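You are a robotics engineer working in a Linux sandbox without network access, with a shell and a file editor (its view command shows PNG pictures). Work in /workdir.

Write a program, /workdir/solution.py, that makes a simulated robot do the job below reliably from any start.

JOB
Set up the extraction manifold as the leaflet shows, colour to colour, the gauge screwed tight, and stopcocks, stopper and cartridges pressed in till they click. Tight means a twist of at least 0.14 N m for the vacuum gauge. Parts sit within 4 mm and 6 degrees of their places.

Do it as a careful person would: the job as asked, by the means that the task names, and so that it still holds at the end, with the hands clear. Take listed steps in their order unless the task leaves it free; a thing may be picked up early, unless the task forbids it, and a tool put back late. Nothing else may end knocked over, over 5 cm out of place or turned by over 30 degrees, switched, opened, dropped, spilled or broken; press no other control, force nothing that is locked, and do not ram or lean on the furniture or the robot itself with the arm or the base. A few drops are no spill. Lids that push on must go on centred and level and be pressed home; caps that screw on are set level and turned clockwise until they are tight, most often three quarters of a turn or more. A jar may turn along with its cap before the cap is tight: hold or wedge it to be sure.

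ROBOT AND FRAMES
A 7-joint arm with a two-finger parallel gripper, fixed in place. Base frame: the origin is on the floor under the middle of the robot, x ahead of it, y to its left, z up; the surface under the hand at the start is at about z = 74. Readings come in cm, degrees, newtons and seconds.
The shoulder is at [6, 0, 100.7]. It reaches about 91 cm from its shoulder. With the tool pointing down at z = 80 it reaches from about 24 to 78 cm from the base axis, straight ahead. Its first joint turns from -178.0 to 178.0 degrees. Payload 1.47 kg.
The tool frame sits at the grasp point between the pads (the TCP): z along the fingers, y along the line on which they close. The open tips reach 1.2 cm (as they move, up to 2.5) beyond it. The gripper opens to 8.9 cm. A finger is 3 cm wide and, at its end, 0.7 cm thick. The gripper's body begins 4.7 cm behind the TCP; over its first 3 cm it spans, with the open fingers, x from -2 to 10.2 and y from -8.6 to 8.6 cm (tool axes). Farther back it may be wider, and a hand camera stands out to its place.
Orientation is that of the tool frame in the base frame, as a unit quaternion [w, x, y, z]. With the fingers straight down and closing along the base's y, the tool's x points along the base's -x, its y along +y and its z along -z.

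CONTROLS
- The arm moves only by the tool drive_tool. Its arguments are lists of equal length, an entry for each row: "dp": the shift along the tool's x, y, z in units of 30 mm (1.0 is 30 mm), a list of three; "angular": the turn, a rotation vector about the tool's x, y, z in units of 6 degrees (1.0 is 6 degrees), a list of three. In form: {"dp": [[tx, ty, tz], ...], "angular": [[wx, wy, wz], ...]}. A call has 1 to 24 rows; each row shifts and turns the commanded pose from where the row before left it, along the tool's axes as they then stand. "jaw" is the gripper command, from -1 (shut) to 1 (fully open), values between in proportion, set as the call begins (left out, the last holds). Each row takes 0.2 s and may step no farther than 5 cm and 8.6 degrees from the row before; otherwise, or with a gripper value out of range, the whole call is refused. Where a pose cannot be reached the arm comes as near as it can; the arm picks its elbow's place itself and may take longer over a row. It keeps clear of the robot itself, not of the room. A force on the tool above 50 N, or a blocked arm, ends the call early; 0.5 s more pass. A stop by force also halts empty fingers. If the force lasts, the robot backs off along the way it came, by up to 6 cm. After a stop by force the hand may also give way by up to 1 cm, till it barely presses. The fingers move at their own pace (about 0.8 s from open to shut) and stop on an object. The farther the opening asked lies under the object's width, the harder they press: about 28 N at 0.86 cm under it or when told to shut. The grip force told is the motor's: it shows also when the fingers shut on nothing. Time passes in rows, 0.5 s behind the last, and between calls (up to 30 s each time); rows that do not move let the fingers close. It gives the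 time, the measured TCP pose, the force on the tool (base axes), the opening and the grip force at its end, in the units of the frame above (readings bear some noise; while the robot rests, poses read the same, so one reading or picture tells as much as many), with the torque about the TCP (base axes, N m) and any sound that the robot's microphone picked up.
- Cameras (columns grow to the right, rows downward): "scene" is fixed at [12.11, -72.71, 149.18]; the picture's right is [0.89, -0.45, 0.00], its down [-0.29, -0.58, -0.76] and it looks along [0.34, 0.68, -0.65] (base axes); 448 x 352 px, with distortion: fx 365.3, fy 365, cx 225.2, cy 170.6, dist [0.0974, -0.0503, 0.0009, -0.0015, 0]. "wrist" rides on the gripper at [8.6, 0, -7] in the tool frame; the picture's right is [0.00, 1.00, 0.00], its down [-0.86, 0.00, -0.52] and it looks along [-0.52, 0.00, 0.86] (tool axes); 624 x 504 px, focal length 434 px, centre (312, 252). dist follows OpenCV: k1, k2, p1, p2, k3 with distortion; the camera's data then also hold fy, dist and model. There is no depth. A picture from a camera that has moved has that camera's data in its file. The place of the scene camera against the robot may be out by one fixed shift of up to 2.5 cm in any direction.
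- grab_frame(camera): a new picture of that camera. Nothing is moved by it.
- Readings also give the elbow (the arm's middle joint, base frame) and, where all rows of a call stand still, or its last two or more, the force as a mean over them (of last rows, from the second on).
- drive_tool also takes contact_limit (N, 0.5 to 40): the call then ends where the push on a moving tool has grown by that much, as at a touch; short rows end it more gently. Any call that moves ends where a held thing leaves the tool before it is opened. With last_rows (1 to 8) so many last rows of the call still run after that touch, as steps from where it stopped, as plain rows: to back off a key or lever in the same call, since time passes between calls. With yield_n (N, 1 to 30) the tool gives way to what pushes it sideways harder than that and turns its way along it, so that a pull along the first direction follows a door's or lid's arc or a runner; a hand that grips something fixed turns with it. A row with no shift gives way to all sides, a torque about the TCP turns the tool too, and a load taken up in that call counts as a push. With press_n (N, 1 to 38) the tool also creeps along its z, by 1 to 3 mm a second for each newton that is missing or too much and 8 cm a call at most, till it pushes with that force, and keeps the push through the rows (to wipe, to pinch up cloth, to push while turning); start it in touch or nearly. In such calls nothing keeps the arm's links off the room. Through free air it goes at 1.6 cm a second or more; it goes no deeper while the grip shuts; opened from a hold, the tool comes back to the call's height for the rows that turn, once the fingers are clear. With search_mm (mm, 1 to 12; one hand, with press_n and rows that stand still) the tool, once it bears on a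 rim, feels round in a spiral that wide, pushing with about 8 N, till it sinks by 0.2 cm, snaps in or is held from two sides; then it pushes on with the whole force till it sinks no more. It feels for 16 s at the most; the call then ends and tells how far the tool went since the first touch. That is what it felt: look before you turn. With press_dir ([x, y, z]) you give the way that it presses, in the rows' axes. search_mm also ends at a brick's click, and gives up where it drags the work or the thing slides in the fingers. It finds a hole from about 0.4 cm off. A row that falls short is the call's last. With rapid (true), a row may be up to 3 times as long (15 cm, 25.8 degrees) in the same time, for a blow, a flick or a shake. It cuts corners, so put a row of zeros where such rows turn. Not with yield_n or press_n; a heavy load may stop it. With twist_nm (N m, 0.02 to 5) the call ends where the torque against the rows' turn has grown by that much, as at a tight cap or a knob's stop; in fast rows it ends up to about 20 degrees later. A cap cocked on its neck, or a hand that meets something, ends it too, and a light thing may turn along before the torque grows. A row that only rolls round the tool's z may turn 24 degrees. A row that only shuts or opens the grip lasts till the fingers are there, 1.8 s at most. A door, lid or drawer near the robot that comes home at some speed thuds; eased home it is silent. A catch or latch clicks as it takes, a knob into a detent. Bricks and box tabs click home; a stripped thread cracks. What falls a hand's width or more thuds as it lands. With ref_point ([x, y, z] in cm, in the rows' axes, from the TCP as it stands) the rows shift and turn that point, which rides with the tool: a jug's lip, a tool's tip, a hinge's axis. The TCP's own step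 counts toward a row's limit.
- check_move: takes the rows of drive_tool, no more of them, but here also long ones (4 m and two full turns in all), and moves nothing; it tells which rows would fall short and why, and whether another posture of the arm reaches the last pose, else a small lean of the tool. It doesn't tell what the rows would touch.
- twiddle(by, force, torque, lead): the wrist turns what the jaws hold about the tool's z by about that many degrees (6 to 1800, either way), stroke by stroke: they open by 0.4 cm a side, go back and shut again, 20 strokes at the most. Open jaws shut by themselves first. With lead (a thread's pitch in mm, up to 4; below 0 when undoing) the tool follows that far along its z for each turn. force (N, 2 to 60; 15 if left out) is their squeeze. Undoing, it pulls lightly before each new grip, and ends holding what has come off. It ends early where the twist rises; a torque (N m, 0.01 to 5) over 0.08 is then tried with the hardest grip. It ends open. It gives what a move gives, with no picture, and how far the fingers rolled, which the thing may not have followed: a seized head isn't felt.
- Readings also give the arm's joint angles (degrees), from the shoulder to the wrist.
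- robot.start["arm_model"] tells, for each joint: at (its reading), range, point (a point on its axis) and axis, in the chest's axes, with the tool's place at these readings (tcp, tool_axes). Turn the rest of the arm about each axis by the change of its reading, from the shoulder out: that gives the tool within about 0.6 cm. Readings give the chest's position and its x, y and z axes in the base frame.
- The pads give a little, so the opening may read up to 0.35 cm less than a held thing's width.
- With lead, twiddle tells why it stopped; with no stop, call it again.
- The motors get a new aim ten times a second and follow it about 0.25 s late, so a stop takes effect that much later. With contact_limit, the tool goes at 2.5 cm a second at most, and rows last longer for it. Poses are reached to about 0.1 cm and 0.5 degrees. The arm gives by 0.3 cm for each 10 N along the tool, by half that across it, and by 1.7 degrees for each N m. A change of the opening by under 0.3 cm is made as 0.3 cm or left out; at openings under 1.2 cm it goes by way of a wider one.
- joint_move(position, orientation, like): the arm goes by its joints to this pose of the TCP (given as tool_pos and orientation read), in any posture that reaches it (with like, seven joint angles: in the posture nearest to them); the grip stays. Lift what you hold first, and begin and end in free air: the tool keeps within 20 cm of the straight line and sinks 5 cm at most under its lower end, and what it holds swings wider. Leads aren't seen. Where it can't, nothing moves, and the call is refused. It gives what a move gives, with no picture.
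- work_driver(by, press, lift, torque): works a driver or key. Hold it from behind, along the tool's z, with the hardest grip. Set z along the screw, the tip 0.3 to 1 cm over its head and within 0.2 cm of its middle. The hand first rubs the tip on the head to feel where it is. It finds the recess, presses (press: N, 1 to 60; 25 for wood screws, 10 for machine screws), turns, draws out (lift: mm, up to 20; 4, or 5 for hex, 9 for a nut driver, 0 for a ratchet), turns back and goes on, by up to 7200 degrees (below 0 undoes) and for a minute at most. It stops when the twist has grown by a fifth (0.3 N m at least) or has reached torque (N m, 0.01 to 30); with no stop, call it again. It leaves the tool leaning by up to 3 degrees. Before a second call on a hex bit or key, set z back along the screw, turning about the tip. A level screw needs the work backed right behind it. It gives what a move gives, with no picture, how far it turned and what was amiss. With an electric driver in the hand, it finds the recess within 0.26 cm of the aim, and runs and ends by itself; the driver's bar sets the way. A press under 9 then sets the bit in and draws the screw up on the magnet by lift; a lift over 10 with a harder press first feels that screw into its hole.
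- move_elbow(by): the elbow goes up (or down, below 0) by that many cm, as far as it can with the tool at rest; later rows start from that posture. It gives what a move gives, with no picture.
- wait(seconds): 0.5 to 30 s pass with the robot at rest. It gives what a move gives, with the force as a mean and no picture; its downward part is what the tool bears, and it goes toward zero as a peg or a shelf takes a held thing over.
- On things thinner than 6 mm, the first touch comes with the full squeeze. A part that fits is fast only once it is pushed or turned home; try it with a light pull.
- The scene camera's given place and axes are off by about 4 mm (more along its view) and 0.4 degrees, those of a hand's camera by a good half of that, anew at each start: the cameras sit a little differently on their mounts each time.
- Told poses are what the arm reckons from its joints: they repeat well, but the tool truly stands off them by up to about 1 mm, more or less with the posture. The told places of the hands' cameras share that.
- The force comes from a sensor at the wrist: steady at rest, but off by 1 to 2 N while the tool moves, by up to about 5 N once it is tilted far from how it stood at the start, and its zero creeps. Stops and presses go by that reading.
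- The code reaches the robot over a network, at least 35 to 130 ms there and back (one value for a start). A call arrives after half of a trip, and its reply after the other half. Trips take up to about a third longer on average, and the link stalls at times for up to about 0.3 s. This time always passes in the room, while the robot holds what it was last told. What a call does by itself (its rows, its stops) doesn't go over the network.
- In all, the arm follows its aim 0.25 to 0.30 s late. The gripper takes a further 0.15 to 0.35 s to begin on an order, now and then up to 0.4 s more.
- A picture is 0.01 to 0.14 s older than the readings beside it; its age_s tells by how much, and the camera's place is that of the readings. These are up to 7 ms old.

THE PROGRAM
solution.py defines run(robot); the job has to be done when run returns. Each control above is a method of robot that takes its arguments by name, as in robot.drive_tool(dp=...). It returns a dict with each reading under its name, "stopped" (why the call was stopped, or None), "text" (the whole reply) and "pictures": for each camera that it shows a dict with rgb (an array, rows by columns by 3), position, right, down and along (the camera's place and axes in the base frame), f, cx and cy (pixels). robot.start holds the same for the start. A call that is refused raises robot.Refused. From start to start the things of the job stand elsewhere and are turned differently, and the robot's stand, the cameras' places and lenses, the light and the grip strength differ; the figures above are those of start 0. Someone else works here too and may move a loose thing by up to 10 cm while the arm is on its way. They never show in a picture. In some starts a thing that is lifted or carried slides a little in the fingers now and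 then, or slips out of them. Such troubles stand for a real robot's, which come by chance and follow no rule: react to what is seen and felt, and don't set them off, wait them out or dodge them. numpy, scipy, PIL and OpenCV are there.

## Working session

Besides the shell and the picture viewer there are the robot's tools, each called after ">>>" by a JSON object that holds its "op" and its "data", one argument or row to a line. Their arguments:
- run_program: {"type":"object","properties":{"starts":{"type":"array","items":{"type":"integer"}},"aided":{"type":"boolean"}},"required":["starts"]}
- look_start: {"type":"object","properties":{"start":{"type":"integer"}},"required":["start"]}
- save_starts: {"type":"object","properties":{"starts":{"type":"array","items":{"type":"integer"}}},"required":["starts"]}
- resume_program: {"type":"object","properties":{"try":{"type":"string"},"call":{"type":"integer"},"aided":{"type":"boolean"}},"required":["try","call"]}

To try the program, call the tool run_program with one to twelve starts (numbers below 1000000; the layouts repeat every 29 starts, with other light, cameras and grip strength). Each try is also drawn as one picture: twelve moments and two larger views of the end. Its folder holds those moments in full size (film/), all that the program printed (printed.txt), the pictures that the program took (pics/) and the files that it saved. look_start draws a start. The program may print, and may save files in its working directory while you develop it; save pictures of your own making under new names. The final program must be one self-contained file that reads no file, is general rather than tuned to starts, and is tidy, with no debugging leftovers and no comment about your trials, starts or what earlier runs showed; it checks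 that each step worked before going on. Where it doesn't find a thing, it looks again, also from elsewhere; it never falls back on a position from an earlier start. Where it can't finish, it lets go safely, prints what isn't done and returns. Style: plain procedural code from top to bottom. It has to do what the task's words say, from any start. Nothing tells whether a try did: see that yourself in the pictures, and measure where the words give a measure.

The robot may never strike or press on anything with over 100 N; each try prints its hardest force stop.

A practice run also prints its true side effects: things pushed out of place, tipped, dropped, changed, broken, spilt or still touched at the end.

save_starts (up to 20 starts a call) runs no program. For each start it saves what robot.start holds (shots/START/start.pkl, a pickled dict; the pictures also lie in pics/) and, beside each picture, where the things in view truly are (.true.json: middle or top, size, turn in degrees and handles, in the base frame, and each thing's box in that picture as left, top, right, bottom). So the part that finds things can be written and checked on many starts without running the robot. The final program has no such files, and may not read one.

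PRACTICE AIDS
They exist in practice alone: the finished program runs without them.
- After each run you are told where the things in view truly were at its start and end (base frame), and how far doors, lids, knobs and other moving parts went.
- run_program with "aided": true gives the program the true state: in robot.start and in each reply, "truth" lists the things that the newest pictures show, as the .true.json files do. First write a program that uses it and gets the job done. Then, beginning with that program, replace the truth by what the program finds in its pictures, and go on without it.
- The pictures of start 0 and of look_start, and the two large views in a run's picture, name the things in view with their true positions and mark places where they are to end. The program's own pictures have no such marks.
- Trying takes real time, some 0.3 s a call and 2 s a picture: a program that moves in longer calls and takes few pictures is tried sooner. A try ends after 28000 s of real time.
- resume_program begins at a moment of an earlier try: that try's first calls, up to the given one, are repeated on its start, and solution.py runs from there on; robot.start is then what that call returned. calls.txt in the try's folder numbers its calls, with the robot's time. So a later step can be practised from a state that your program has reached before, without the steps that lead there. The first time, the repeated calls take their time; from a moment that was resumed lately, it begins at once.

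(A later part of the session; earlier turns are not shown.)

```bash
cd /workdir; cat src/a_base.py src/b_things.py
```

```text
"""Set up the extraction manifold: gauge, rack, tubes, lid, stopper, stopcocks, cartridges.

Lengths are in cm, angles in degrees, poses are 4x4 matrices in the base frame.
"""
import itertools
import pickle, time  #DBG

import cv2
import numpy as np
from scipy.ndimage import gaussian_filter1d, map_coordinates

TABLE = 74.0
MAST = np.array([-12.0, 16.0])    # the post on the robot's own stand
X, Y, Z = np.eye(3)

STATE = {}    # the robot, its last reading, what it holds, the camera's corrections
ARM = {}      # the arm's model, its ease (at 0 it may fold up tightly) and the berth that the fingers keep
THINGS = {}   # name -> pose, as last seen
ON = {}       # name -> the thing that it stands in or on, unless that is the table
DONE = set()  # names of the parts that are in their final places


# ---------------------------------------------------------------- geometry

def unit(v):
    return v / np.maximum(np.linalg.norm(v, axis=-1, keepdims=True), 1e-9)


def way(angle):
    """Level unit vector that points along this heading."""
    return np.array([np.cos(np.radians(angle)), np.sin(np.radians(angle)), 0.0])


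def heading(v):
    return np.degrees(np.arctan2(v[1], v[0]))


def wrap(angle):
    return (angle + 180.0) % 360.0 - 180.0


def frame(rotation=np.eye(3), origin=(0, 0, 0)):
    pose = np.eye(4)
    pose[:3, :3], pose[:3, 3] = rotation, origin
    return pose


def turn(axis, angle):
    return frame(cv2.Rodrigues(np.radians(angle) * np.asarray(axis, float))[0])


def shift(v):
    return frame(origin=v)


def inverse(pose):
    return frame(pose[:3, :3].T, -pose[:3, :3].T @ pose[:3, 3])


def apply(pose, points):
    return np.asarray(points, float) @ pose[:3, :3].T + pose[:3, 3]


def turn_between(a, b):
    """Rotation vector from pose a to pose b, in a's axes and in degrees."""
    return np.degrees(cv2.Rodrigues(a[:3, :3].T @ b[:3, :3])[0].ravel())


def apart(a, b):
    return np.linalg.norm(a[:3, 3] - b[:3, 3])


def level(origin, angle):
    """Upright pose whose x axis points along this heading."""
    return shift(origin) @ turn(Z, angle)


def turned(pose, pivot, angle):
    """The pose turned about the vertical through a point of its own."""
    point = apply(pose, pivot)
    return level(point, angle) @ shift(-point) @ pose


def hand(angle, pitch=0.0, roll=0.0):
    """Tool orientation: camera side along this heading; pitch leans the fingers that way."""
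    return turn(Z, angle) @ turn(X, 180 + roll) @ turn(Y, pitch)


def bearing(point):
    """Heading and distance of a point from the arm's first axis."""
    v = point[:2] - ARM["points"][0, :2]
    return heading(v), np.hypot(*v)


# ---------------------------------------------------------------- kinematics

def load_arm(start):
    model = start["arm_model"]
    chest = frame(np.array(start["chest axes"]).T, start["chest position"])
    axes = unit(np.array(model["axis"]) @ chest[:3, :3].T)
    cross = np.array([np.cross(np.eye(3), axis) for axis in axes])
    ARM.update(zero=np.radians(model["at"]), limits=np.radians(model["range"]),
               points=apply(chest, model["point"]), axes=axes, cross=cross, cross2=cross @ cross,
               tool=chest @ frame(np.array(model["tool_axes"]).T, model["tcp"]), ease=1, berth=0.15)


def forward(joints):
    """Tool pose, and a point on and the direction of each joint's axis."""
    change = (joints - ARM["zero"])[:, None, None]
    turns = np.eye(3) + np.sin(change) * ARM["cross"] + (1 - np.cos(change)) * ARM["cross2"]
    rotation, offset = np.eye(3), np.zeros(3)
    points, axes = np.empty((7, 3)), np.empty((7, 3))
    for i in range(7):
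        points[i] = rotation @ ARM["points"][i] + offset
        axes[i] = rotation @ ARM["axes"][i]
        rotation = rotation @ turns[i]
        offset = points[i] - rotation @ ARM["points"][i]
    return frame(rotation, offset) @ ARM["tool"], points, axes


def mast_room(joints):
    """The room that elbow and forearm leave round the mast."""
    points = forward(joints)[1]
    return np.min(np.linalg.norm(np.linspace(points[3], points[5], 6)[:, :2] - MAST, axis=1) - (15, 12, 12, 12, 12, 12))


def solve(pose, joints):
    """Joint angles near these that reach the pose with the elbow up, or None."""
    margin = np.radians([8, 8, 8, 5, 4 + 8 * ARM["ease"], 8, 3 + 15 * ARM["ease"]])
    low, high = ARM["limits"][:, 0] + margin, ARM["limits"][:, 1] - margin
    low[3], high[0] = np.radians([6 + 18 * ARM["ease"], 100])
    for i in range(36):
        tool, points, axes = forward(joints)
        error = np.r_[(pose[:3, 3] - tool[:3, 3]) / 30,
                      cv2.Rodrigues(pose[:3, :3] @ tool[:3, :3].T)[0].ravel()]
        jacobian = np.vstack([np.cross(axes, tool[:3, 3] - points).T / 30, axes.T])
        back = jacobian.T @ np.linalg.inv(jacobian @ jacobian.T + 1e-4 * np.eye(6))
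        pull = np.zeros(7)
        pull[2] = -0.7 * joints[2] * (i < 24)
        step = back @ (error - jacobian @ pull) + pull
        if np.abs(step).max() < 4e-3:
            break
        joints = np.clip(joints + step * min(1.0, 0.5 / np.abs(step).max()), low, high)
    return joints if np.linalg.norm(error) < 5e-3 and abs(joints[2]) < 0.5 and mast_room(joints) > 0 else None


def posture(pose):
    """The plain elbow-up posture for a pose, or None where it is out of reach."""
    wrist = apply(pose, [0, 0, -25])
    nearest = 15 + 6 * ARM["ease"]
    if not 1.2 * nearest < np.linalg.norm(wrist - ARM["points"][1]) < 74 or bearing(wrist)[1] < nearest:
        return None
    angle = bearing(wrist)[0]
    roll = wrap(angle - heading(pose[:3, 0] + pose[:3, 2] * pose[2, 0]))
    found = [solve(pose, np.radians([angle, 10, 0, 85, 0, 70, np.clip(roll, -150, 150)]))]
    if pose[:3, 2] @ way(angle) > 0.2:
        found.append(solve(pose, np.radians([angle, 30, 0, 120, 0, -50, np.clip(roll, -90, 90)])))
        if abs(roll) > 90 and ARM["ease"] <= 0:
            found += [solve(pose, np.radians([angle, 0, 0, 150, twist, 30, 0])) for twist in (-150, 150)]
    found = [joints for joints in found if joints is not None]
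    return min(found, key=lambda joints: abs(joints[4]) + 0.6 * abs(joints[6]), default=None)


def tool_pose():
    w, *v = unit(np.array(STATE["reading"]["orientation"], float))
    cross = np.cross(np.eye(3), v)
    return frame(np.eye(3) + 2 * w * cross + 2 * cross @ cross, STATE["reading"]["tool_pos"])


def joint_angles():
    return np.radians(STATE["reading"]["joint angles"])


def quaternion(pose):
    vector = cv2.Rodrigues(pose[:3, :3].copy())[0].ravel()
    half = np.linalg.norm(vector) / 2
    return [float(np.cos(half))] + (unit(vector) * np.sin(half)).tolist()



# ---------------------------------------------------------------- the things
# Things that stand have their origin on the table, x toward the gauge's end and y to the back.
# Small parts have it in the middle of their top, with z up and x toward a stopcock's handle.

HUES = {"red": 4, "yellow": 42, "green": 135, "blue": 226, "purple": 274}
PLACES = {"red": -8.5, "yellow": -5.5, "green": -2.5, "blue": 2.5, "purple": 5.5, "black": 8.5}
GAUGE_PORT = np.array([17.23, 0.0, 7.85])
HOLES = {"tube stand": (3.4 * np.arange(-2, 3), 4.0, 0.9),          # places along x, height, radius
         "cartridge stand": (3.6 * np.arange(-2, 3), 3.5, 0.875),
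         "stopcock stand": (3.2 * np.arange(-2.5, 3), 1.6, 0.28),
         "gauge stand": (np.zeros(1), 1.9, 0.55)}
PARTS = {"stopcock": (0.6, 3.0, 3.8), "stopper": (0.6, 1.9, 2.7),    # radius, body's length, whole length
         "cartridge": (0.78, 6.4, 7.4), "tube": (0.8, 9.0, 10.0), "gauge": (2.05, 2.65, 4.8)}
CLICKING = ("stopper", "stopcock", "cartridge")
LYING = {"stopcock": (0.6, 0), "stopper": (0.6, 0), "cartridge": (1.05, 2.7),    # the top's height, the axis' dip
         "tube": (0.8, 0), "gauge": (2.05, 0)}
SEATS = {  # (part, base): how high the part's origin sits over the base's, and how deep the part goes in
    ("brass", "tank"): (0, 0), ("gauge", "brass"): (11.6, 1.05), ("gauge", "gauge stand"): (5.6, 1.1),
    ("rack", "tank"): (0.8, 12.0), ("lid", "tank"): (10.0, 2.8),
    ("tube", "rack"): (10.5, 5.7), ("tube", "tube stand"): (10.5, 3.5),
    ("stopper", "lid"): (6.9, 0.8), ("stopper", "stopcock stand"): (3.48, 0.8),
    ("cartridge", "stopcock"): (6.6, 0.8), ("cartridge", "cartridge stand"): (7.9, 3.0),
    ("stopcock", "lid"): (8.0, 0.8), ("stopcock", "stopcock stand"): (4.58, 0.8)}
BOXES = {  # x from, x to, y from, y to, z from, z to
    "tank": [(-11.7, 11.7, -4.75, 4.75, 0, 0.8),
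             (-11.7, 11.7, -4.75, -4.15, 0, 12.8), (-11.7, 11.7, 4.15, 4.75, 0, 12.8),
             (-11.7, -11.1, -4.75, 4.75, 0, 12.8), (11.1, 11.7, -4.75, 4.75, 0, 12.8)],
    "brass": [(16.25, 18.2, -0.98, 0.98, 4.4, 7.85), (11.7, 17, -0.7, 0.7, 5.1, 6.5), (16.8, 17.7, 0, 4.1, 5.2, 6.2)],
    "table's end": [(0, 50, -30, 99, 0, 24)],
    "rack": [(-10.8, 10.8, -3.8, 3.8, 0, 6.2), (-0.6, 0.6, -2, 2, 6.2, 11.3)],
    "lid": [(-12.25, 12.25, -5.25, 5.25, 0, 4), (-9.2, 9.2, -0.65, 0.65, 4, 5),
            (-0.6, 0.6, -2.2, 2.2, 4, 6.6)],
    "leaflet": [(-21, 21, 2.4 * i, 19.3, 0, 6.7 * (i + 1)) for i in range(4)],
    "tube stand": [(-9.3, 9.3, -2.5, 2.5, 0, 4)],
    "cartridge stand": [(-9.9, 9.9, -2.7, 2.7, 0, 3.5)],
    "stopcock stand": [(-10.9, 10.9, -2.9, 2.9, 0, 1.6)],
    "gauge stand": [(-2.85, 2.85, -2.85, 2.85, 0, 1.9)],
    "stopcock": [(-0.6, 0.6, -0.6, 0.6, -3.8, 0), (-0.8, 1.2, -0.35, 0.35, -2.5, -0.9)],
    "stopper": [(-0.6, 0.6, -0.6, 0.6, -2.7, 0)],
    "cartridge": [(-0.8, 0.8, -0.8, 0.8, -7.4, 0), (-1.05, 1.05, -1.05, 1.05, -0.25, 0)],
    "tube": [(-0.8, 0.8, -0.8, 0.8, -10, 0)],
    "gauge": [(-2.05, 2.05, -2.05, 2.05, -2.65, 0), (-0.7, 0.7, -0.7, 0.7, -4.8, -2.65)]}
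MOVED = 13.0    # how far from its last place a loose thing is looked for
LIGHT = np.ones(3) / 3
ACROSS = np.array([[0, 0, -1.0], [1, 0, 0], [0, -1, 0]])    # a lying part's axes, its tip along x


def kind_of(name):
    first, _, rest = name.partition(" ")
    return rest if first in HUES else name


def colour_of(name):
    first = name.split()[0]
    return first if first in HUES else "black"


def tint(colour):
    """Weights on red, green and blue that answer to this colour and not to grey."""
    if colour == "black":
        return -LIGHT
    rgb = cv2.cvtColor(np.float32([[[HUES[colour], 1, 1]]]), cv2.COLOR_HSV2RGB)[0, 0]
    return unit(rgb - rgb.mean())


def spots(xs, ys, zs):
    return np.array(list(itertools.product(np.atleast_1d(xs), np.atleast_1d(ys), np.atleast_1d(zs))), float)


def corners(box):
    return spots(box[:2], box[2:4], box[4:])


def circle(x, z, radius, count=8):
    return np.array([way(angle) * radius + (x, 0, z) for angle in np.arange(count) * 360 / count])


def lying(pose):
    return abs(pose[2, 2]) < 0.7


def site(pose):
    """The level frame at a thing's origin; where it lies, x points to its tip."""
    return level(pose[:3, 3], heading(-pose[:3, 2] if lying(pose) else pose[:3, 0]))


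def floors(point=None):
    """The heights of the table and of the flat tops on which a part may lie; or of those under this point."""
    tops = [(THINGS[name], BOXES[name][0]) for name in ("lid", "rack", *HOLES) if name in THINGS]
    return [TABLE] + [pose[2, 3] + box[5] for pose, box in tops
                      if point is None or (np.abs(apply(inverse(pose), point)[:2]) < box[1:4:2]).all()]


def laid(kind):
    """A lying part's pose over its floor, the tip along x."""
    return shift(Z * LYING[kind][0]) @ turn(Y, LYING[kind][1]) @ frame(ACROSS)


def home_of(name):
    """The thing on which a part belongs in the end."""
    return {"gauge": "brass", "rack": "tank", "lid": "tank", "tube": "rack", "stopper": "lid", "stopcock": "lid",
            "cartridge": f"{colour_of(name)} stopcock"}[kind_of(name)]


def sockets_for(name):
    """The things in which a part can sit."""
    return [base for base, pose in THINGS.items() if (kind_of(name), kind_of(base)) in SEATS and not lying(pose)]


def at_rest(name, pose):
    """The nearest pose in which a thing can truly rest: level, and at the height of what bears it."""
    kind, own = kind_of(name), np.eye(4)
    heights = [floor + PARTS[kind][2] for floor in floors(pose[:3, 3]) if name not in ON] if kind in PARTS else [TABLE]
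    heights += [THINGS[base][2, 3] + SEATS[kind, kind_of(base)][0] for base in sockets_for(name)]
    if kind in PARTS and lying(pose):
        own, heights = laid(kind) @ turn(Z, heading((inverse(site(pose) @ laid(kind)) @ pose)[:3, 0])), floors()
    floor = min(heights, key=lambda height: abs(height + own[2, 3] - pose[2, 3]))
    return shift(Z * (floor - pose[2, 3])) @ site(pose) @ own


def seats(name, base):
    """The poses in which a part can sit in this base, in the base's frame."""
    kind = kind_of(name)
    if base in HOLES:
        taken = [(inverse(THINGS[base]) @ THINGS[rider])[0, 3] for rider in riders_of(base) if rider != name]
        places = [x for x in HOLES[base][0] if all(abs(x - other) > 1 for other in taken)]
    elif base in ("rack", "lid"):
        places = [PLACES[colour_of(name)]]
    else:
        places = [GAUGE_PORT[0] * (base == "brass")]
    spins = [0] if base == "tank" else [-90] if (kind, base) == ("stopcock", "lid") else range(0, 360, 15)
    return [level((x, 0, SEATS[kind, kind_of(base)][0]), spin) for x in places for spin in spins]


def is_home(name):
    """Whether a part, as last seen, sits in its place."""
    base = home_of(name)
    return ON.get(name) == base and apart(THINGS[base] @ seats(name, base)[0], THINGS[name]) < 0.4


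def mark_fallen(name, into_seat):
    """Note where a lost thing is to be looked for first: in a seat right under it, or on the floor there."""
    kind, pose = kind_of(name), THINGS[name]
    ON.pop(name, None)
    DONE.discard(name)
    for base in sockets_for(name) * into_seat:
        for seat in seats(name, base):
            if np.linalg.norm((THINGS[base] @ seat - pose)[:2, 3]) < 1.2:
                ON[name], THINGS[name] = base, level((THINGS[base] @ seat)[:3, 3], heading(pose[:3, 0]))
                return
    place = level((*pose[:2, 3], max(floors(pose[:3, 3])) if kind in PARTS else TABLE), heading(site(pose)[:3, 0]))
    THINGS[name] = place @ laid(kind) if kind in PARTS else place


def middle(name):
    return apply(THINGS[name], corners(BOXES[kind_of(name)][0]).mean(0))


def riders_of(name):
    return [one for rider, base in ON.items() if base == name for one in [rider] + riders_of(rider)]


def bases_of(name):
    return [ON[name]] + bases_of(ON[name]) if name in ON else []


def root_of(name):
    return ([name] + bases_of(name))[-1]


def move_to(name, pose):
    """Note a thing's new pose; what stands on it goes along."""
    for rider in [rider for rider, base in ON.items() if base == name]:
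        move_to(rider, pose @ inverse(THINGS[name]) @ THINGS[rider])
    THINGS[name] = pose


def beside(xs, inner, outer, z):
    """Pairs of points on both sides of a strip along x: those on it, and those off it."""
    return spots(xs, [-inner, inner], z), spots(xs, [-outer, outer], z)


def templates(name):
    """The ways a thing may look on the table, as (seed, tests, own pose in the template's frame).

    A seed is (layer, smallest and largest area of a blob in it, where that blob may be, leeway).
    A test is (colour, points on it), (colour, points on it, False) for points off it,
    or ("light", lighter points, darker points, ratio).
    """
    kind, colour = kind_of(name), colour_of(name)
    if kind == "stopcock":
        return [((colour, 1.5, 6.5, (0, 0, 0.6), 0.4),
                 [(colour, np.r_[spots([-1.25, -0.9], [-0.3, 0, 0.3], 0.7), spots([0, 1.25], [-0.35, 0.35], 0.7)]),
                  (colour, np.r_[spots([-2.1, 2.1], [-0.4, 0.4], 0.6), spots([-1, 0, 1], [-1.1, 1.1], 0.6)], False),
                  ("light", spots([2.0, 2.0, 2.0], 0, 0.6), spots(2.0, [-0.7, 0.7, 0.9], 0.6), 1.25),
                  ("light", spots([1.9, 2.1], 0, 0.6), spots([-2.0, -2.3], 0, 0.6), 1.2),
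                  ("plain", np.r_[spots([-2.3, 2.9], [-0.5, 0.5], 0.6), spots([-1.4, 1.9], [-1.1, 1.1], 0.6)])],
                 shift(-1.5 * X) @ laid(kind))]
    if kind == "cartridge":
        return [((colour, 1.5, 6.5, (0, 0, 1.0), 0.4),
                 [(colour, spots([-0.65, 0, 0.65], [-0.4, 0, 0.4], 1.2)),
                  (colour, np.r_[spots([-1.7, 1.7, 3.5], 0, 1.2), spots(0, [-1.4, 1.4], 0.9)], False),
                  ("light", *beside([3.0, 3.8], 0.35, 1.4, 0.9), 1.35),
                  ("light", *beside([-1.7], 0.3, 1.7, 1.1), 1.15),
                  ("light", spots(3.7, [-0.3, 0.3], 0.9), spots(-3.3, [-0.3, 0.3], 0.9), 1.35)],
                 shift(-2.0 * X) @ laid(kind))]
    if kind == "tube":
        return [((colour, 2.0, 7.0, (0, 0, 0.8), 0.4),
                 [(colour, spots([-0.8, 0, 0.8], [-0.4, 0, 0.4], 1.1)),
                  (colour, np.r_[spots([-1.8, 1.8], [-0.4, 0.4], 1.0), spots([-0.7, 0.7], [-1.3, 1.3], 0.8)], False)],
                 shift(-2.05 * X) @ laid(kind))]
    if kind == "stopper":
        return [(("dark", 1.4, 5.0, (0.1, 0, 0.6), 0.4),
                 [("light", *beside([-0.6, 0, 0.6], 0.3, 1.2, 0.6)[::-1], 1.8),
                  ("light", spots([-1.6, 1.5, 1.5], 0, 0.6) + spots(0, [0, -0.7, 0.7], 0),
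                   spots([-0.6, 0.6, 0.6], 0, 0.6), 1.8),
                  ("light", spots(1.45, [-0.65, 0.65], 0.6), spots(1.45, [0, 0], 0.6), 1.4),
                  ("plain", circle(0.2, 0.6, 2.0, 16))],
                 shift(-0.95 * X) @ laid(kind))]
    if kind == "gauge":
        return [(("white", 6.0, 14.0, (0, 0, 4.8), 0.4),
                 [("light", circle(0, 4.8, 1.25, 16), circle(0, 4.8, 2.02, 16), 1.7),
                  ("light", circle(0, 4.8, 1.25, 16), circle(0, 4.8, 2.8, 16), 1.25)],
                 shift((0, 0, 4.8))),
                (("yellow", 1.2, 5.0, (3.5, 0, 2.05), 0.6),
                 [("yellow", np.r_[spots(3.2, [-0.55, 0, 0.55], 2.3), spots([4.0, 4.5], 0, 2.1)]),
                  ("yellow", np.r_[spots([1.2, 5.7], 0, 2.05), spots(4.6, [-1.1, 1.1], 2.05)], False),
                  ("light", *beside([1.0, 1.6, 2.2], 1.6, 3.2, 2.05)[::-1], 1.3),
                  ("light", spots(0.3, [-0.6, 0, 0.6], 4.0), spots(1.4, [-0.6, 0, 0.6], 4.0), 1.3)],
                 laid(kind))]
    if kind == "tank":
        return [(("yellow", 4.0, 25.0, (16.0, 0.5, 6.0), 1.2),
                 [("yellow", spots([13, 14, 15, 16], 0, 5.8)),
                  ("yellow", spots(17.23, [1.6, 2.4, 3.2], 5.7)),
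                  ("yellow", np.r_[spots([14, 15], [-1.1, 1.1], 5.8), spots([16.2, 18.3], 3.2, 5.7)], False),
                  ("yellow", circle(17.23, 7.85, 0.72)),
                  ("light", circle(17.23, 7.85, 0.72), circle(17.23, 7.85, 0.2), 1.3)],
                 np.eye(4))]
    if kind in ("rack", "lid"):
        _, length, _, width, _, z = BOXES[kind][0]
        last, plate = circle(8.5, z, 1.15), circle(8.5, z, 1.7)
        return [(("red", 1.5, 7.0, (-8.5, 0, z), 0.5),
                 [(ring, circle(PLACES[ring], z, 1.12, 12)) for ring in ("purple", "yellow", "red")]
                 + [("light", *beside(np.linspace(-9, 9, 5), width - 1.2, width + 2.5, z), 1.2),
                    ("light", plate, last, 2.0) if kind == "lid" else ("light", last, plate * 1.0, 0.6)],
                 np.eye(4))]
    places, z, radius = HOLES[kind]
    _, length, _, width, _, _ = BOXES[kind][0]
    holes = spots(places, [0, 0], z)
    sunk = ("light", spots(places, [-radius - 0.6, radius + 0.6], z), holes, 1.5)
    top = spots(np.linspace(0.6 - length, length - 0.6, 7), [0.6 - width, width - 0.6], z)
    around = spots(np.linspace(-length, length, 7), [-width - 0.7, width + 0.7], z)
    ends = spots([-length - 0.8, length + 0.8], [-1.5, 0, 1.5], z)
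    block = ("blue", 50.0, 260.0, (0, 0, z - 0.7), 2.0), [("blue", top), ("blue", np.r_[around, ends], False)]
    if kind == "cartridge stand":
        return [(("dark", 1.0, 4.0, (0, 0, z), 0.3),
                 [sunk, ("light", spots([-7.2, 7.2], 1.6, z), spots([-7.2, 7.2], 0, z), 1.5), ("blue", top)],
                 np.eye(4)),
                (block[0], block[1] + [sunk], np.eye(4))]
    if kind == "stopcock stand":
        return [(("dark", 0.08, 0.7, (1.6, 0, z), 0.15),
                 [sunk, ("light", spots([-8, 8], 0.9, z), spots([-8, 8], 0, z), 1.5),
                  ("light", spots(places + 1.0, 0, z), spots(places, 0, z), 1.5), ("blue", top, False)],
                 np.eye(4))]
    if kind == "gauge stand":
        inside = np.r_[spots([-2.2, 2.2], [-2, 0, 2], z), spots([-2, 0, 2], [-2.2, 2.2], z)]
        outside = np.r_[spots([-4.3, 4.3], [-2, 0, 2], z), spots([-2, 0, 2], [-4.3, 4.3], z)]
        return [(("dark", 0.5, 1.6, (0, 0, z), 0.2),
                 [("light", circle(0, z, 1.0), circle(0, z, 0.3), 1.6), ("light", outside, inside, 1.15),
                  ("blue", inside, False)], np.eye(4))]
    return [(*block, np.eye(4))]


def edges(name):
    """A thing's visible edges, as (form, place, sizes, weights that read higher on the inner side)."""
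    kind, paint, here = kind_of(name), tint(colour_of(name)), np.eye(4)
    if kind == "stopcock":
        return [("rod", here, (-3.02, 0, 0.61), paint), ("pin", here, (-3.8, -3.1, 0.2), LIGHT),
                ("ring", here, (0.3,), -paint),
                ("rod", shift((0, 0, -1.95)) @ turn(Y, -90), (0.55, 0.78, 0.34), LIGHT - paint / 2),
                ("rod", shift((1.08, 0, 0)), (-2.52, -0.91, 0.15), LIGHT - paint / 2)]
    if kind == "stopper":
        return [("rod", here, (-1.89, 0, 0.6), paint), ("pin", here, (-2.7, -2.0, 0.19), paint)]
    if kind == "cartridge" and name == STATE["held"]:
        paint = paint - 0.4 * LIGHT * (colour_of(name) != "yellow")
        return [("arc", here, (0, -1.05, 1), LIGHT), ("arc", here, (0, 1.05, -1), LIGHT),
                ("arc", here, (-1.01, 0.79, 1), paint), ("arc", here, (-2.98, 0.79, -1), paint),
                ("arc", here, (-4.58, 0.785, 1), LIGHT), ("sides", here, (-6.1, -5.1, 0.785), LIGHT),
                ("pin", here, (-7.4, -6.7, 0.2), LIGHT)]
    if kind == "cartridge":
        flange = [("ring", here, (1.05,), LIGHT), ("ring", here, (0.52,), -LIGHT)]
        return [("sleeve", here, (-2.98, -1.01, 0.79), paint), ("sides", here, (-6.1, -3.3, 0.785), LIGHT),
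                ("pin", here, (-7.4, -6.7, 0.2), LIGHT)] + flange * (name in ON)
    if kind == "tube":
        return [("sleeve", here, (-3.18, -0.92, 0.82), paint - 0.7 * LIGHT * (colour_of(name) != "yellow"))]
    if kind == "gauge":
        return [("ring", here, (1.89,), LIGHT), ("sleeve", here, (-2.6, -0.66, 2.12), -LIGHT),
                ("rod", here, (-4.8, -3.8, 0.45), tint("yellow")), ("sides", here, (-3.6, -2.8, 0.82), tint("yellow"))]
    if kind == "brass":
        return [("ring", shift(GAUGE_PORT), (0.5,), -LIGHT),
                ("sides", shift(GAUGE_PORT), (-3.1, -0.1, 0.98), tint("yellow")),
                ("sides", shift((0, 0, 5.8)) @ turn(Y, 90), (12.8, 15.8, 0.57), tint("yellow")),
                ("sides", shift((GAUGE_PORT[0], 0, 5.7)) @ turn(X, -90), (1.3, 3.8, 0.38), tint("yellow"))]
    if kind == "tank":
        return edges("brass") + [("plate", shift((0, 0, 12.77)), (11.69, 4.72), -LIGHT)]
    _, length, _, width, _, z = BOXES[kind][0]
    if kind == "rack":
        return [("ring", shift((PLACES[ring], 0, z)), (radius,), sign * tint(ring))
                for ring in HUES for radius, sign in ((1.39, 1), (0.875, -1))]
    if kind == "lid":
        return ([("ring", shift((x, 0, z)), (1.32,), tint(ring)) for ring, x in PLACES.items()]
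                + [("ring", shift((x, 0, 5.0)), (0.21,), -LIGHT) for x in PLACES.values()])
    places, _, radius = HOLES[kind]
    plate = [("plate", shift((0, 0, z)), (length, width), tint("blue"))]
    holes = [("ring", shift((x, 0, z - 0.07)), (radius,), -LIGHT) for x in places]
    return {"tube stand": plate, "cartridge stand": plate + holes}.get(kind, holes)
```

```bash
cd /workdir; cat src/c_vision.py
```

```text
# ---------------------------------------------------------------- pictures

def told_camera(picture):
    return frame(np.array([picture["right"], picture["down"], picture["along"]]).T, picture["position"])


def fingertip(gap):
    """How far the fingers reach beyond the grasp point at this opening."""
    return np.interp(gap, [2.4, 4.0, 6.0, 7.5, 8.9], [2.5, 2.42, 2.15, 1.8, 1.2])


def make_view(picture):
    """A wrist picture with its white balanced, where it was taken, and what the hand hides in it."""
    rgb = picture["rgb"].astype(np.float32)
    lens = np.array([[picture["f"], 0, picture["cx"] - 0.5], [0, picture["f"], picture["cy"] - 0.5], [0, 0, 1]])
    if picture.get("dist") is not None:
        rgb = cv2.undistort(rgb, lens, np.array(picture["dist"], float))
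    sample = rgb[::6, ::6].reshape(-1, 3)
    plain = sample[(np.ptp(sample, axis=1) < 0.3 * sample.max(1)) & (sample.min(1) > 40) & (sample.max(1) < 245)]
    if len(plain) > 100:
        rgb /= np.median(plain / plain.mean(1, keepdims=True), axis=0).astype(np.float32)
    tool, rotation = tool_pose(), told_camera(picture)[:3, :3]
    lever = rotation @ STATE["mount"][:3, :3].T @ STATE["mount"][:3, 3]
    view = dict(rgb=rgb, lens=lens, tool=tool, told=frame(rotation, tool[:3, 3] + lever))
    gap = STATE["reading"]["finger_gap"]
    inner, tip = gap / 2 - 0.2, fingertip(gap)
    hulls = [apply(tool, corners((-1.8, 1.8, side * inner, side * (inner + thick), tip - 5.5, end)))
             for side in (-1, 1) for thick, end in ((1.2, tip + 0.3), (1.9, tip - 0.6), (4.0, tip - 3.0))]
    if STATE["held"]:
        hulls += [apply(tool @ STATE["grip"], corners(box)) for box in BOXES[kind_of(STATE["held"])]]
    view["fingers"] = stack([(tool, (-1.6, 1.6, side * (gap / 2 + 0.1), side * (gap / 2 + 1.3), tip - 6, tip))
                             for side in (-1, 1)])
    view["hidden"] = np.uint8(np.any([shadow(view, points) for points in hulls], axis=0))
    return view


def camera_of(view):
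    return view["told"] @ STATE["correction"]


def project(view, points):
    seen = apply(inverse(camera_of(view)), points) @ view["lens"].T
    return (seen[..., :2] / np.maximum(seen[..., 2:], 0.5)).astype(np.float32)


def shadow(view, points):
    """The pixels that the hull of these points covers."""
    hull = cv2.convexHull(np.int32(8 * project(view, points)))
    return cv2.fillConvexPoly(np.zeros(view["rgb"].shape[:2], np.uint8), hull, 1, shift=3) > 0


def at_height(view, pixel, z):
    """The point at this height that a pixel shows, or None."""
    camera = camera_of(view)
    ray = unit(camera[:3, :3] @ np.linalg.solve(view["lens"], [*pixel, 1.0]))
    return camera[:3, 3] + ray * (z - camera[2, 3]) / ray[2] if ray[2] < -0.4 else None


def layers_of(view):
    """Maps of each colour, brightness, plain ground, dark and white spots; blank where the hand is."""
    if "layers" not in view:
        rgb = cv2.GaussianBlur(view["rgb"], (0, 0), 0.6)
        hue, saturation, _ = cv2.split(cv2.cvtColor(rgb, cv2.COLOR_RGB2HSV))
        vivid = np.clip((saturation - 0.22) / 0.12, 0, 1) * np.clip((np.ptp(rgb, axis=2) - 8) / 6, 0, 1)
        layers = {colour: vivid * np.clip((26 - np.abs(wrap(hue - angle))) / 8, 0, 1)
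                  for colour, angle in HUES.items()}
        light = np.log(rgb.mean(2) + 4)
        scale = view["lens"][0, 0] / max(camera_of(view)[2, 3] - TABLE - 2, 12)
        small, large = (np.ones((int(size * scale) | 1,) * 2, np.uint8) for size in (2.4, 5.0))
        coarse = cv2.medianBlur(np.uint8(45 * light[::4, ::4]), int(2 * scale) | 1)
        usual = cv2.resize(coarse, light.shape[::-1]).astype(np.float32) / 45
        layers.update(light=light, vivid=vivid, pale=np.clip((light - usual - 0.15) / 0.15, -1, 1 - 2 * vivid),
                      plain=np.clip((0.4 - np.abs(light - usual)) / 0.15, 0, 1) * (1 - vivid),
                      dark=cv2.morphologyEx(light, cv2.MORPH_BLACKHAT, small) / 0.9,
                      white=cv2.morphologyEx(light, cv2.MORPH_TOPHAT, large) / 0.8 * (1 - vivid))
        view["layers"] = {key: np.where(view["hidden"] * (key != "vivid"), np.nan, layer).astype(np.float32)
                          for key, layer in layers.items()}
    return view["layers"]


def read(view, layer, points):
    pixels = project(view, points)
    return cv2.remap(layers_of(view)[layer], pixels[..., 0], pixels[..., 1], cv2.INTER_LINEAR, borderValue=np.nan)


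# ---------------------------------------------------------------- finding things

def blobs(view, layer, smallest, largest, z):
    """The middles of a layer's blobs that, at this height, have an area in this range."""
    camera, found = camera_of(view), []
    for threshold in (0.5, 0.85):
        _, _, stats, centres = cv2.connectedComponentsWithStats(np.uint8(layers_of(view)[layer] > threshold))
        for area, centre in zip(stats[1:, 4], centres[1:]):
            point = at_height(view, centre, z) if area > 5 else None
            if point is not None and all(np.linalg.norm(point - other) > 0.3 for other in found):
                depth = (point - camera[:3, 3]) @ camera[:3, 2]
                if smallest < area * (depth / view["lens"][0, 0]) ** 2 < largest:
                    found.append(point)
    return found


def match(views, tests, anchor, floor, guesses):
    """How well the views show a template on this floor, 0 to 1, for each guess (x, y, heading) of its anchor."""
    least, total = np.ones(len(guesses)), np.zeros(len(guesses))
    for layer, points, *rest in tests:
        alive = least > 0.15
        if not alive.any():
            break
        spin, origin = np.exp(1j * np.radians(guesses[alive, 2:])), guesses[alive, :1] + 1j * guesses[alive, 1:2]

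        def values(points):
            flat = origin + spin * (points[:, 0] - anchor[0] + 1j * (points[:, 1] - anchor[1]))
            world = np.stack([flat.real, flat.imag, np.broadcast_to(floor + points[:, 2], flat.shape)], -1)
            return np.hstack([read(view, layer, world) for view in views])

        passed = values(points)
        if layer == "light":
            passed = np.clip(1 + (passed - values(rest[0]) - np.log(rest[1])) / abs(0.5 * np.log(rest[1])), 0, 1)
        elif rest:
            passed = 1 - passed
        share = np.nansum(passed, 1) / np.maximum(np.isfinite(passed).sum(1), 0.9 * len(points))
        least[alive] = np.minimum(least[alive], share)
        total[alive] += share
    return 0.75 * least + 0.25 * total / len(tests)


def best_match(views, tests, anchor, point, leeway, headings):
    """The template's best score and frame with its anchor near this point."""
    steps, floor = np.linspace(-1, 1, 5), point[2] - anchor[2]
    guesses = spots(point[0] + leeway * steps, point[1] + leeway * steps, headings)
    spread = np.array([leeway / 2, leeway / 2, headings[1] - headings[0]])
    for _ in range(3):
        scores = match(views, tests, anchor, floor, guesses)
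        best = guesses[scores.argmax()]
        if scores.max() < 0.25:
            break
        near = (scores > scores.max() - 0.02) & (np.abs(guesses - best) <= 2 * spread).all(1)
        best = guesses[near].mean(0)
        guesses, spread = best + spots(steps, steps, steps) * spread, spread / 2
    return scores.max(), level((best[0], best[1], floor), best[2]) @ shift((-anchor[0], -anchor[1], 0))


def find(views, name, near=None, floor=TABLE, least=0.55):
    """The likeliest poses of a thing in the views, best first. What is known as another thing is left out."""
    others, found = opaque(root_of(name), *riders_of(root_of(name))), []
    for (layer, smallest, largest, anchor, leeway), tests, own in templates(name):
        doubtful = lying(own) and floor > TABLE or kind_of(name) == "tube"    # its pale ends may not show
        tests = tests[:2] if doubtful else tests
        points = np.vstack([test[1] for test in tests])
        step = np.clip(25 / np.linalg.norm((points - anchor)[:, :2], axis=1).max(), 2, 10)
        for view in views:
            for point in blobs(view, layer, smallest, largest, floor + anchor[2]):
                if near is not None and np.linalg.norm((point - near)[:2]) > MOVED + np.hypot(*anchor[:2]):
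                    continue
                eye = camera_of(view)[:3, 3]
                if doubtful and floor != max(floors(point)):
                    continue
                if not in_sight(others, eye, [point + 1.3 * unit(point - eye) * (name == "gauge")]).all():
                    continue
                score, pose = best_match([view], tests, anchor, point, leeway, np.arange(0, 360, step))
                if score < least:
                    continue
                scores, point = [score], apply(pose, anchor)
                for other in views:
                    if (other is not view and np.isfinite(read(other, "light", apply(pose, points)[None])).all()
                            and in_sight(others, camera_of(other)[:3, 3], [point]).all()):
                        scores.append(best_match([other], tests, anchor, point, 0.3,
                                                 heading(pose[:3, 0]) + step * np.arange(-1, 2))[0])
                if np.mean(scores) > least:
                    found += [((sum(scores) + 0.5) / (len(scores) + 1) + 0.2 * score, turned(pose, anchor, spin) @ own)
                              for spin in (0, 180)[:1 + doubtful]]
    STATE["found"] = found  #DBG
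    poses = []
    for _, pose in sorted(found, key=lambda one: -one[0]):
        if all(apart(pose, better) > 1.5 for better in poses):
            poses.append(pose)
    return poses[:3]


def find_leaflet(views):
    """The leaflet stands behind the tank; its lower edge is a long white line on the table."""
    along = np.linspace(-20, 20, 15)
    tests = [("light", spots(along, 0.5, 0.9), spots(along, -1.2, 0), 1.3),
             ("light", spots([-20, -19, 19, 20], 0.6, 1.0), spots([-22.5, -23.5, 22.5, 23.5], 0, 0), 1.3)]
    tank = THINGS["tank"]
    tries = [best_match(views, tests, (0, 0, 0), apply(tank, (x, y, 0)), 2.0,
                        heading(tank[:3, 0]) + np.arange(-24, 25, 3))
             for x in range(-15, 16, 5) for y in range(10, 41, 5)]
    score, pose = max(tries, key=lambda one: one[0])
    return [pose] if score > 0.55 else []


# ---------------------------------------------------------------- measuring things

def outline(form, sizes, eye):
    """Points on a form's edges as seen from the eye, the way the edge runs there, and the way out."""
    spokes = circle(0, 0, 1, 24)
    around = np.cross(Z, spokes)
    if form == "ring":
        shown = slice(None, None, 1 if sizes[0] > 0.6 else 2) if unit(eye)[2] > 0.25 else slice(0)
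        return sizes[0] * spokes[shown], around[shown], spokes[shown]
    if form == "plate":
        length, width = sizes
        long = spots(np.arange(1 - length, length - 0.9, 0.5), [-width, width], 0)
        short = spots([-length, length], np.arange(1 - width, width - 0.9, 0.5), 0)
        outward = np.r_[np.sign(long * Y), np.sign(short * X)]
        return np.r_[long, short], np.cross(Z, outward), outward
    if form == "arc":    # the near part of a rim, or with a negative radius the far part
        z, radius, up = sizes
        shown = spokes @ way(heading(eye)) > 0.65
        return radius * spokes[shown] + Z * z, around[shown], np.tile(up * Z, (shown.sum(), 1))
    low, high, radius = sizes
    graze = radius / max(np.hypot(*eye[:2]), radius)
    facing = spokes @ way(heading(eye)) - graze
    sides = np.array([way(heading(eye) + side * np.degrees(np.arccos(graze))) for side in (-1, 1)])
    heights = np.linspace(low + 0.08 + 0.2 * (form == "pin"), high - 0.08, max(3, int((high - low) / 0.25)))
    pieces = [(radius * sides + Z * z, np.array([Z, Z]), sides) for z in heights]
    ends = {"sides": [], "pin": [(low, -1, 0.12)]}.get(form, [(low, -1, radius), (high, 1, radius)])
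    for z, up, rim in ends:
        shown = facing < -0.2 if form != "sleeve" and (eye[2] - z) * up > 0 else facing > 0.2
        shown &= (rim > 0.3) | (np.abs(facing) > 0.7) & (np.arange(24) % (1 if form == "pin" else 2) == 0)
        pieces.append((rim * spokes[shown] + Z * z, around[shown], up * Z + spokes[shown] * (form != "sleeve")))
    return [np.concatenate(column) for column in zip(*pieces)]


def behind_body(points, eye, low, radius):
    """Which points a part's own round body hides from the eye, all in the part's frame."""
    rays = points[:, None] + unit(eye - points)[:, None] * np.arange(0.1, 3, 0.15)[:, None]
    return ((np.hypot(rays[..., 0], rays[..., 1]) < radius - 0.04) & (rays[..., 2] > low) & (rays[..., 2] < 0)).any(1)


def trace(view, name, shape, pose, reach):
    """Look across each edge: its points in sight, their normals, how far off and how sharp it is, and which show."""
    eye, pieces = camera_of(view)[:3, 3], []
    for form, place, sizes, weights in shape:
        here = pose @ place
        points, runs, outward = outline(form, sizes, apply(inverse(here), eye))
        pieces.append([apply(here, points + 0.05 * step) for step in (0, runs, outward)]
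                      + [np.tile(weights, (len(points), 1)), np.full(len(points), 5.0 if form == "plate" else 1.0)])
    points, ahead, outside, weights, stretch = [np.concatenate(column) for column in zip(*pieces)]
    if kind_of(name) in PARTS:
        radius, body, _ = PARTS[kind_of(name)]
        free = ~behind_body(apply(inverse(pose), points), apply(inverse(pose), eye), -body, radius)
        points, ahead, outside, weights, stretch = [one[free] for one in (points, ahead, outside, weights, stretch)]
    if len(points) == 0:
        return points, np.zeros((0, 2)), np.zeros(0), np.zeros(0), np.zeros(0, bool)
    pixels = project(view, points)
    runs = unit(project(view, ahead) - pixels)
    normals = runs[:, ::-1] * [1, -1]
    normals *= np.sign(np.sum(normals * (project(view, outside) - pixels), 1, keepdims=True))
    steps = np.arange(-reach - 3, reach + 3.1, 0.5)
    across = pixels[:, None] + steps[:, None] * normals[:, None]
    profile = 0
    for along in np.linspace(-1, 1, 5):
        grid = (across + (along * stretch[:, None] * runs)[:, None]).astype(np.float32)
        profile += cv2.remap(view["rgb"], grid[..., 0], grid[..., 1], cv2.INTER_LINEAR,
                             borderMode=cv2.BORDER_REPLICATE) / 5
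    fall = -2 * gaussian_filter1d(np.einsum("nsc,nc->ns", profile, weights), 1.6, order=1)
    if name == STATE["held"] and kind_of(name) in PARTS:    # the fingers shade it
        fall *= np.clip(100 / profile.mean((1, 2)), 1, 4)[:, None]
    rows = np.arange(len(points))
    peak = 5 + (fall / (1 + (steps / (1.5 * reach)) ** 2))[:, 5:-5].argmax(1)
    before, top, after = fall[rows, peak - 1], fall[rows, peak], fall[rows, peak + 1]
    offset = steps[peak] + np.clip(0.25 * (before - after) / np.minimum(before - 2 * top + after, -1e-6), -1, 1)
    sharp = np.clip((top * np.sqrt(stretch) - 1.2) / 3, 0, 1) * (np.abs(steps[peak]) <= reach)
    grid = across[:, [len(steps) // 2 - 4, len(steps) // 2 + 4]].astype(np.float32)
    shown = ~cv2.remap(view["hidden"] * np.uint8(name != STATE["held"]), grid[..., 0], grid[..., 1],
                       cv2.INTER_NEAREST, borderValue=1).any(1)
    shown &= in_sight(view["fingers"] if name == STATE["held"] else opaque(name, *["brass"] * (name == "tank")),
                      eye, points)
    return points[shown], normals[shown], offset[shown], sharp[shown], shown


def fit(views, name, prior, axes, spread, reaches=(8, 5, 3, 2, 2), calibrate=False):
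    """Move a thing till its edges lie on those in the views; gives its pose and the share that then fits.

    spread tells how far off the prior may be: along the three axes, then in turns about them.
    To calibrate, the camera's correction is fitted as well.
    """
    spread = np.r_[spread[:3], np.radians(spread[3:]), [0.4] * 3, np.radians([0.4] * 3)]
    shape = edges(name)
    count, change, pose, share = 12 if calibrate else 6, np.zeros(12), prior, 0.0
    for reach in reaches:
        slopes, offsets, sharps, whole = [], [], [], 0
        for view in views:
            points, normals, offset, sharp, shown = trace(view, name, shape, pose, reach)
            camera = camera_of(view)
            seen = apply(inverse(camera), points)
            pull = np.c_[normals, -np.sum(normals * seen[:, :2], 1) / seen[:, 2]] * view["lens"][0, 0] / seen[:, 2:]
            world = pull @ camera[:3, :3].T
            slopes.append(np.c_[world @ axes, np.cross(points - pose[:3, 3], world) @ axes,
                                -pull, -np.cross(seen, pull)][:, :count])
            offsets.append(offset)
            sharps.append(sharp)
            whole += len(shown) * (kind_of(name) in PARTS and lying(pose) and name != STATE["held"])
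        slope, offset, sharp = np.vstack(slopes), np.concatenate(offsets), np.concatenate(sharps)
        if len(offset) < 10:
            return prior, 0.0
        stiffness, step = np.diag(spread[:count] ** -2.0), np.zeros(count)
        for tolerance in np.geomspace(reach, max(0.6, reach / 4), 6):
            weight = sharp / (1 + ((offset - slope @ step) / tolerance) ** 2) ** 2
            step = np.linalg.solve(slope.T * weight @ slope + stiffness,
                                   slope.T * weight @ offset - stiffness @ change[:count])
        share = np.sum(sharp * (np.abs(offset - slope @ step) < 1.0)) / max(len(offset), 0.8 * whole)
        change[:count] += step
        pose = frame(cv2.Rodrigues(axes @ change[3:6])[0] @ prior[:3, :3], prior[:3, 3] + axes @ change[:3])
        if calibrate:
            STATE["correction"] = frame(cv2.Rodrigues(change[9:])[0], change[6:9])
    return pose, share


def handle_score(view, name, pose):
    """How much white a stopcock's knob, hub and handle cover in the view, less what else they cover."""
    def rod(place, low, high, radius):
        return shadow(view, apply(pose @ place, np.r_[circle(0, low, radius, 16), circle(0, high, radius, 16)]))

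    layers, across = layers_of(view), shift(-1.95 * Z) @ turn(Y, 90)
    body, knob = rod(np.eye(4), -3.0, 0, 0.6), rod(across, -0.8, -0.5, 0.34)
    handle = rod(across, 0.5, 0.95, 0.34) | rod(shift(1.08 * X), -2.55, -0.9, 0.15)
    front, back = (handle, knob) if apply(inverse(pose), camera_of(view)[:3, 3])[0] > 0 else (knob, handle)
    return np.nansum(1 - 2 * layers["vivid"][front & body]) + np.nansum(layers["pale"][(front | back) & ~body])


def handle_side(views, name, pose):
    """A stopcock's pose, spun about its axis so that its handle is where the views show it."""
    return max((pose @ turn(Z, spin) for spin in range(0, 360, 10)),
               key=lambda guess: sum(handle_score(view, name, guess) for view in views))


def freedoms(tool, name, pose):
    """The axes along and about which a thing may be off this pose, by how much, and other poses it may have."""
    kind, held = kind_of(name), name == STATE["held"]
    if held and kind in PARTS:
        aside, along = unit(np.cross(tool[:3, 1], pose[:3, 2])), pose[:3, 2]
        axes, pivot = np.array([aside, np.cross(along, aside), along]).T, shift(apply(pose, -Z))
        slides = [shift(along * slid) @ pose for slid in (-0.3, 0.3, -0.6)]
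        leans = [pivot @ turn(axes[:, int(kind == "cartridge")], angle) @ inverse(pivot) @ pose
                 for angle in (-5, 5, -10, 10)]
        if abs(tool[:3, 2] @ along) > 0.95:
            return axes, (0.06, 0.05, 0.4, 1, 0.5, 15), slides
        if kind != "cartridge":
            return axes, (0.06, 0.05, 0.4, 4, 1.5, 1), slides + leans
        if apply(inverse(pose) @ tool, STATE["mount"][:3, 3])[2] < 0:    # only its flange's top shows how it leans
            return axes, (0.06, 0.05, 0.4, 4, 0.5, 1), slides
        return axes, (0.08, 0.05, 0.4, 4, 1.5, 1), slides + leans + [shift(aside * slid) @ pose for slid in (-0.4, 0.4)]
    if held:
        return tool[:3, :3], (0.5, 0.2, 0.5, 1, 0.6, 2), [shift(-Z * slid) @ pose for slid in (0.4, 0.8)]
    if kind in PARTS and lying(pose):
        return (site(pose)[:3, :3], (0.5, 0.5, 0.06, 15, 0.2, 10),
                [pose @ shift(Z * along) for along in (-0.4, 0.4)]
                + [turned(pose, (0, 0, -PARTS[kind][1] / 2), angle) for angle in (-14, 14, 180)])
    height, lean = 0.08 if STATE["calibrated"] else 0.6, 4 if ON.get(name) == "cartridge stand" else 0.3
    return (np.eye(3), (0.5, 0.5, height, lean, lean, 15 if kind in PARTS else 3),
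            [turned(pose, GAUGE_PORT, side * angle) for angle in range(2, 32, 2) for side in (-1, 1)
             if kind == "tank" or kind == "lid" and name in DONE])


def refit(views, name, pose):
    """Fit a thing from this pose and from others round it; if that is poor, let it lean as well."""
    held = name == STATE["held"]
    pose = pose if held else at_rest(name, pose)
    axes, spread, others = freedoms(views[0]["tool"], name, pose)
    fitted, share = pose, 0.0
    for prior in [pose] + others:
        other, more = fit(views, name, prior, axes, spread)
        if more > share + 0.1 * (held and share > 0):
            fitted, share = other, more
        if share > (0.55 if name in DONE else 0.75):
            break
    if kind_of(name) == "stopcock" and not held and ON.get(name) != "lid":
        fitted, share = fit(views, name, at_rest(name, handle_side(views, name, fitted)), axes, spread, (4, 3, 2, 2))
    if 0.2 < share < 0.65 and kind_of(name) in PARTS and lying(pose) and not held:
        leaning, more = fit(views, name, fitted, axes, np.maximum(spread, (0, 0, 0.4, 0, 6, 0)))
        lowest = min(apply(leaning - fitted, [(0, 0, 0), (0, 0, -PARTS[kind_of(name)][1])])[:, 2])
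        if more > share + 0.15 and lowest > -0.12:
            note(f"leaning {share:.2f}")  #DBG
            fitted, share = leaning, more
    note(f"measure {name} {share:.2f} d{((fitted - pose)[:3, 3] @ axes).round(2)} r{(pose[:3, :3] @ turn_between(pose, fitted) @ axes).round(1)} at {fitted[:3, 3].round(2)}")  #DBG
    return fitted, share


def measure(views, name, guesses=(), least=0.45):
    """Make a thing's pose exact from its edges; tells whether enough of them were found."""
    fitted, share = max((refit(views, name, pose) for pose in guesses or [THINGS[name]]), key=lambda one: one[1])
    if name == STATE["held"] or name in ON and kind_of(name) in PARTS:    # it is hemmed in, and dim
        least -= 0.17
    if share > least:
        if name == "lid" and name in DONE:
            move_to("tank", level((*fitted[:2, 3], TABLE), heading(fitted[:3, 0])))
        move_to(name, fitted)
        if name == STATE["held"]:
            STATE["grip"] = inverse(views[0]["tool"]) @ fitted
    return share > least


# ---------------------------------------------------------------- clearance

def stack(boxes):
    """Boxes, each with its pose, as arrays of rotations, middles and half sizes."""
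    boxes = [(pose, np.reshape(box, (3, 2))) for pose, box in boxes]
    return (np.reshape([pose[:3, :3] for pose, _ in boxes], (-1, 3, 3)),
            np.reshape([apply(pose, box.mean(1)) for pose, box in boxes], (-1, 1, 3)),
            np.reshape([np.ptp(box, axis=1) / 2 for _, box in boxes], (-1, 1, 3)))


def distances(boxes, points):
    """Each point's distance from the nearest box, below zero inside it."""
    rotations, middles, halves = boxes
    beyond = np.abs((points - middles) @ rotations) - halves
    return (np.linalg.norm(np.maximum(beyond, 0), axis=2) + np.minimum(beyond.max(2), 0)).min(0, initial=99)


def in_sight(boxes, eye, points):
    """Which points no box hides from the eye."""
    rotations, middles, halves = boxes
    start, rays = (eye - middles) @ rotations, (np.asarray(points) - eye) @ rotations + 1e-9
    faces = np.array([(-halves - start) / rays, (halves - start) / rays])
    entry, leave = faces.min(0).max(2), faces.max(0).min(2)
    return ~((entry < leave) & (entry < 0.997) & (leave > 0)).any(0)


def hand_points(gap):
    """Points all over the hand in the tool frame, each with the room that it needs."""
    tip, half = fingertip(gap), gap / 2
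    fingers = np.vstack([spots(np.linspace(-1.6, 1.6, 5), [half, half + 0.7], tip - np.array([0, 0.8, 1.8, 3])),
                         spots([-0.8, 0, 0.8], half + 1.3, tip - np.array([0.9, 1.8, 3]))])
    knuckle = 5.0 + 0.36 * gap
    body = np.vstack([spots([-1.4, 1.4], [half + 0.4, half + 2.0], tip - 4.2),
                      spots([-1.4, 1.4], (half + 2.0 + knuckle) / 2, tip - 5.8),
                      spots([-1.6, 1.6], knuckle, [-5.2, -7.5]),
                      spots([-2.0, 0.6, 3.2], [1.2, 3.0, 4.8], [-5.2, -7.6, -10, -12.5, -15]),
                      spots(-5.1, 1.2, [-8.8, -11.6]), spots([5.5, 8.2, 10.5], 1.0, [-6.9, -9.5])])
    points = np.r_[fingers, body]
    room = np.r_[np.full(len(fingers), ARM["berth"]), np.full(len(body), 1.0)]
    return np.r_[points, points * (1, -1, 1)], np.r_[room, room]


def arm_points(joints):
    """Balls that cover the wrist and the forearm: their middles and radii."""
    tool, points, axes = forward(joints)
    forearm = unit(points[3] - points[5])
    balls = [(apply(tool, (0, 0, z)), 5.0) for z in (-17, -21, -25, -28)]
    balls += [(points[5] + forearm * back + axes[5] * side, 5.2) for back in (0, 6, 12) for side in (-4.5, 0, 4.5)]
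    balls += [(points[5] + forearm * back, 7.5) for back in (18, 24, 30)]
    return [np.array(column) for column in zip(*balls)]


def load_points(name):
    """Points all over a thing's boxes, in its own frame."""
    return np.vstack([spots(*[np.linspace(low, high, 2 + int((high - low) / 2.5))
                              for low, high in np.reshape(box, (3, 2))]) for box in BOXES[kind_of(name)]])


def surroundings(*leave_out):
    return stack([(pose, box) for name, pose in THINGS.items() if name not in (*leave_out, STATE["held"])
                  for box in BOXES[kind_of(name)]])


def opaque(*leave_out):
    return surroundings("tank", "table's end", *leave_out)


def room_for(boxes, points, needs=0.0, low=False):
    """The room left round these points. For work low down, the table counts only where they meet it."""
    over_table = np.min(points[:, 2] - TABLE + 0.2 - needs)
    return min(np.min(distances(boxes, points) - needs), over_table * (20 if low else 1))


def clearance(boxes, pose, gap, load=None, joints=None, low=False):
    """The room left round hand, arm and load with the tool at this pose; -9 if it cannot go there."""
    points, needs = hand_points(gap)
    room = room_for(boxes, apply(pose, points), needs, low)
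    if load is not None:
        room = min(room, room_for(boxes, apply(pose, load)))
    if joints is None and room > -1:
        joints = posture(pose)
    return -9.0 if joints is None else min(room, room_for(boxes, *arm_points(joints)))
```

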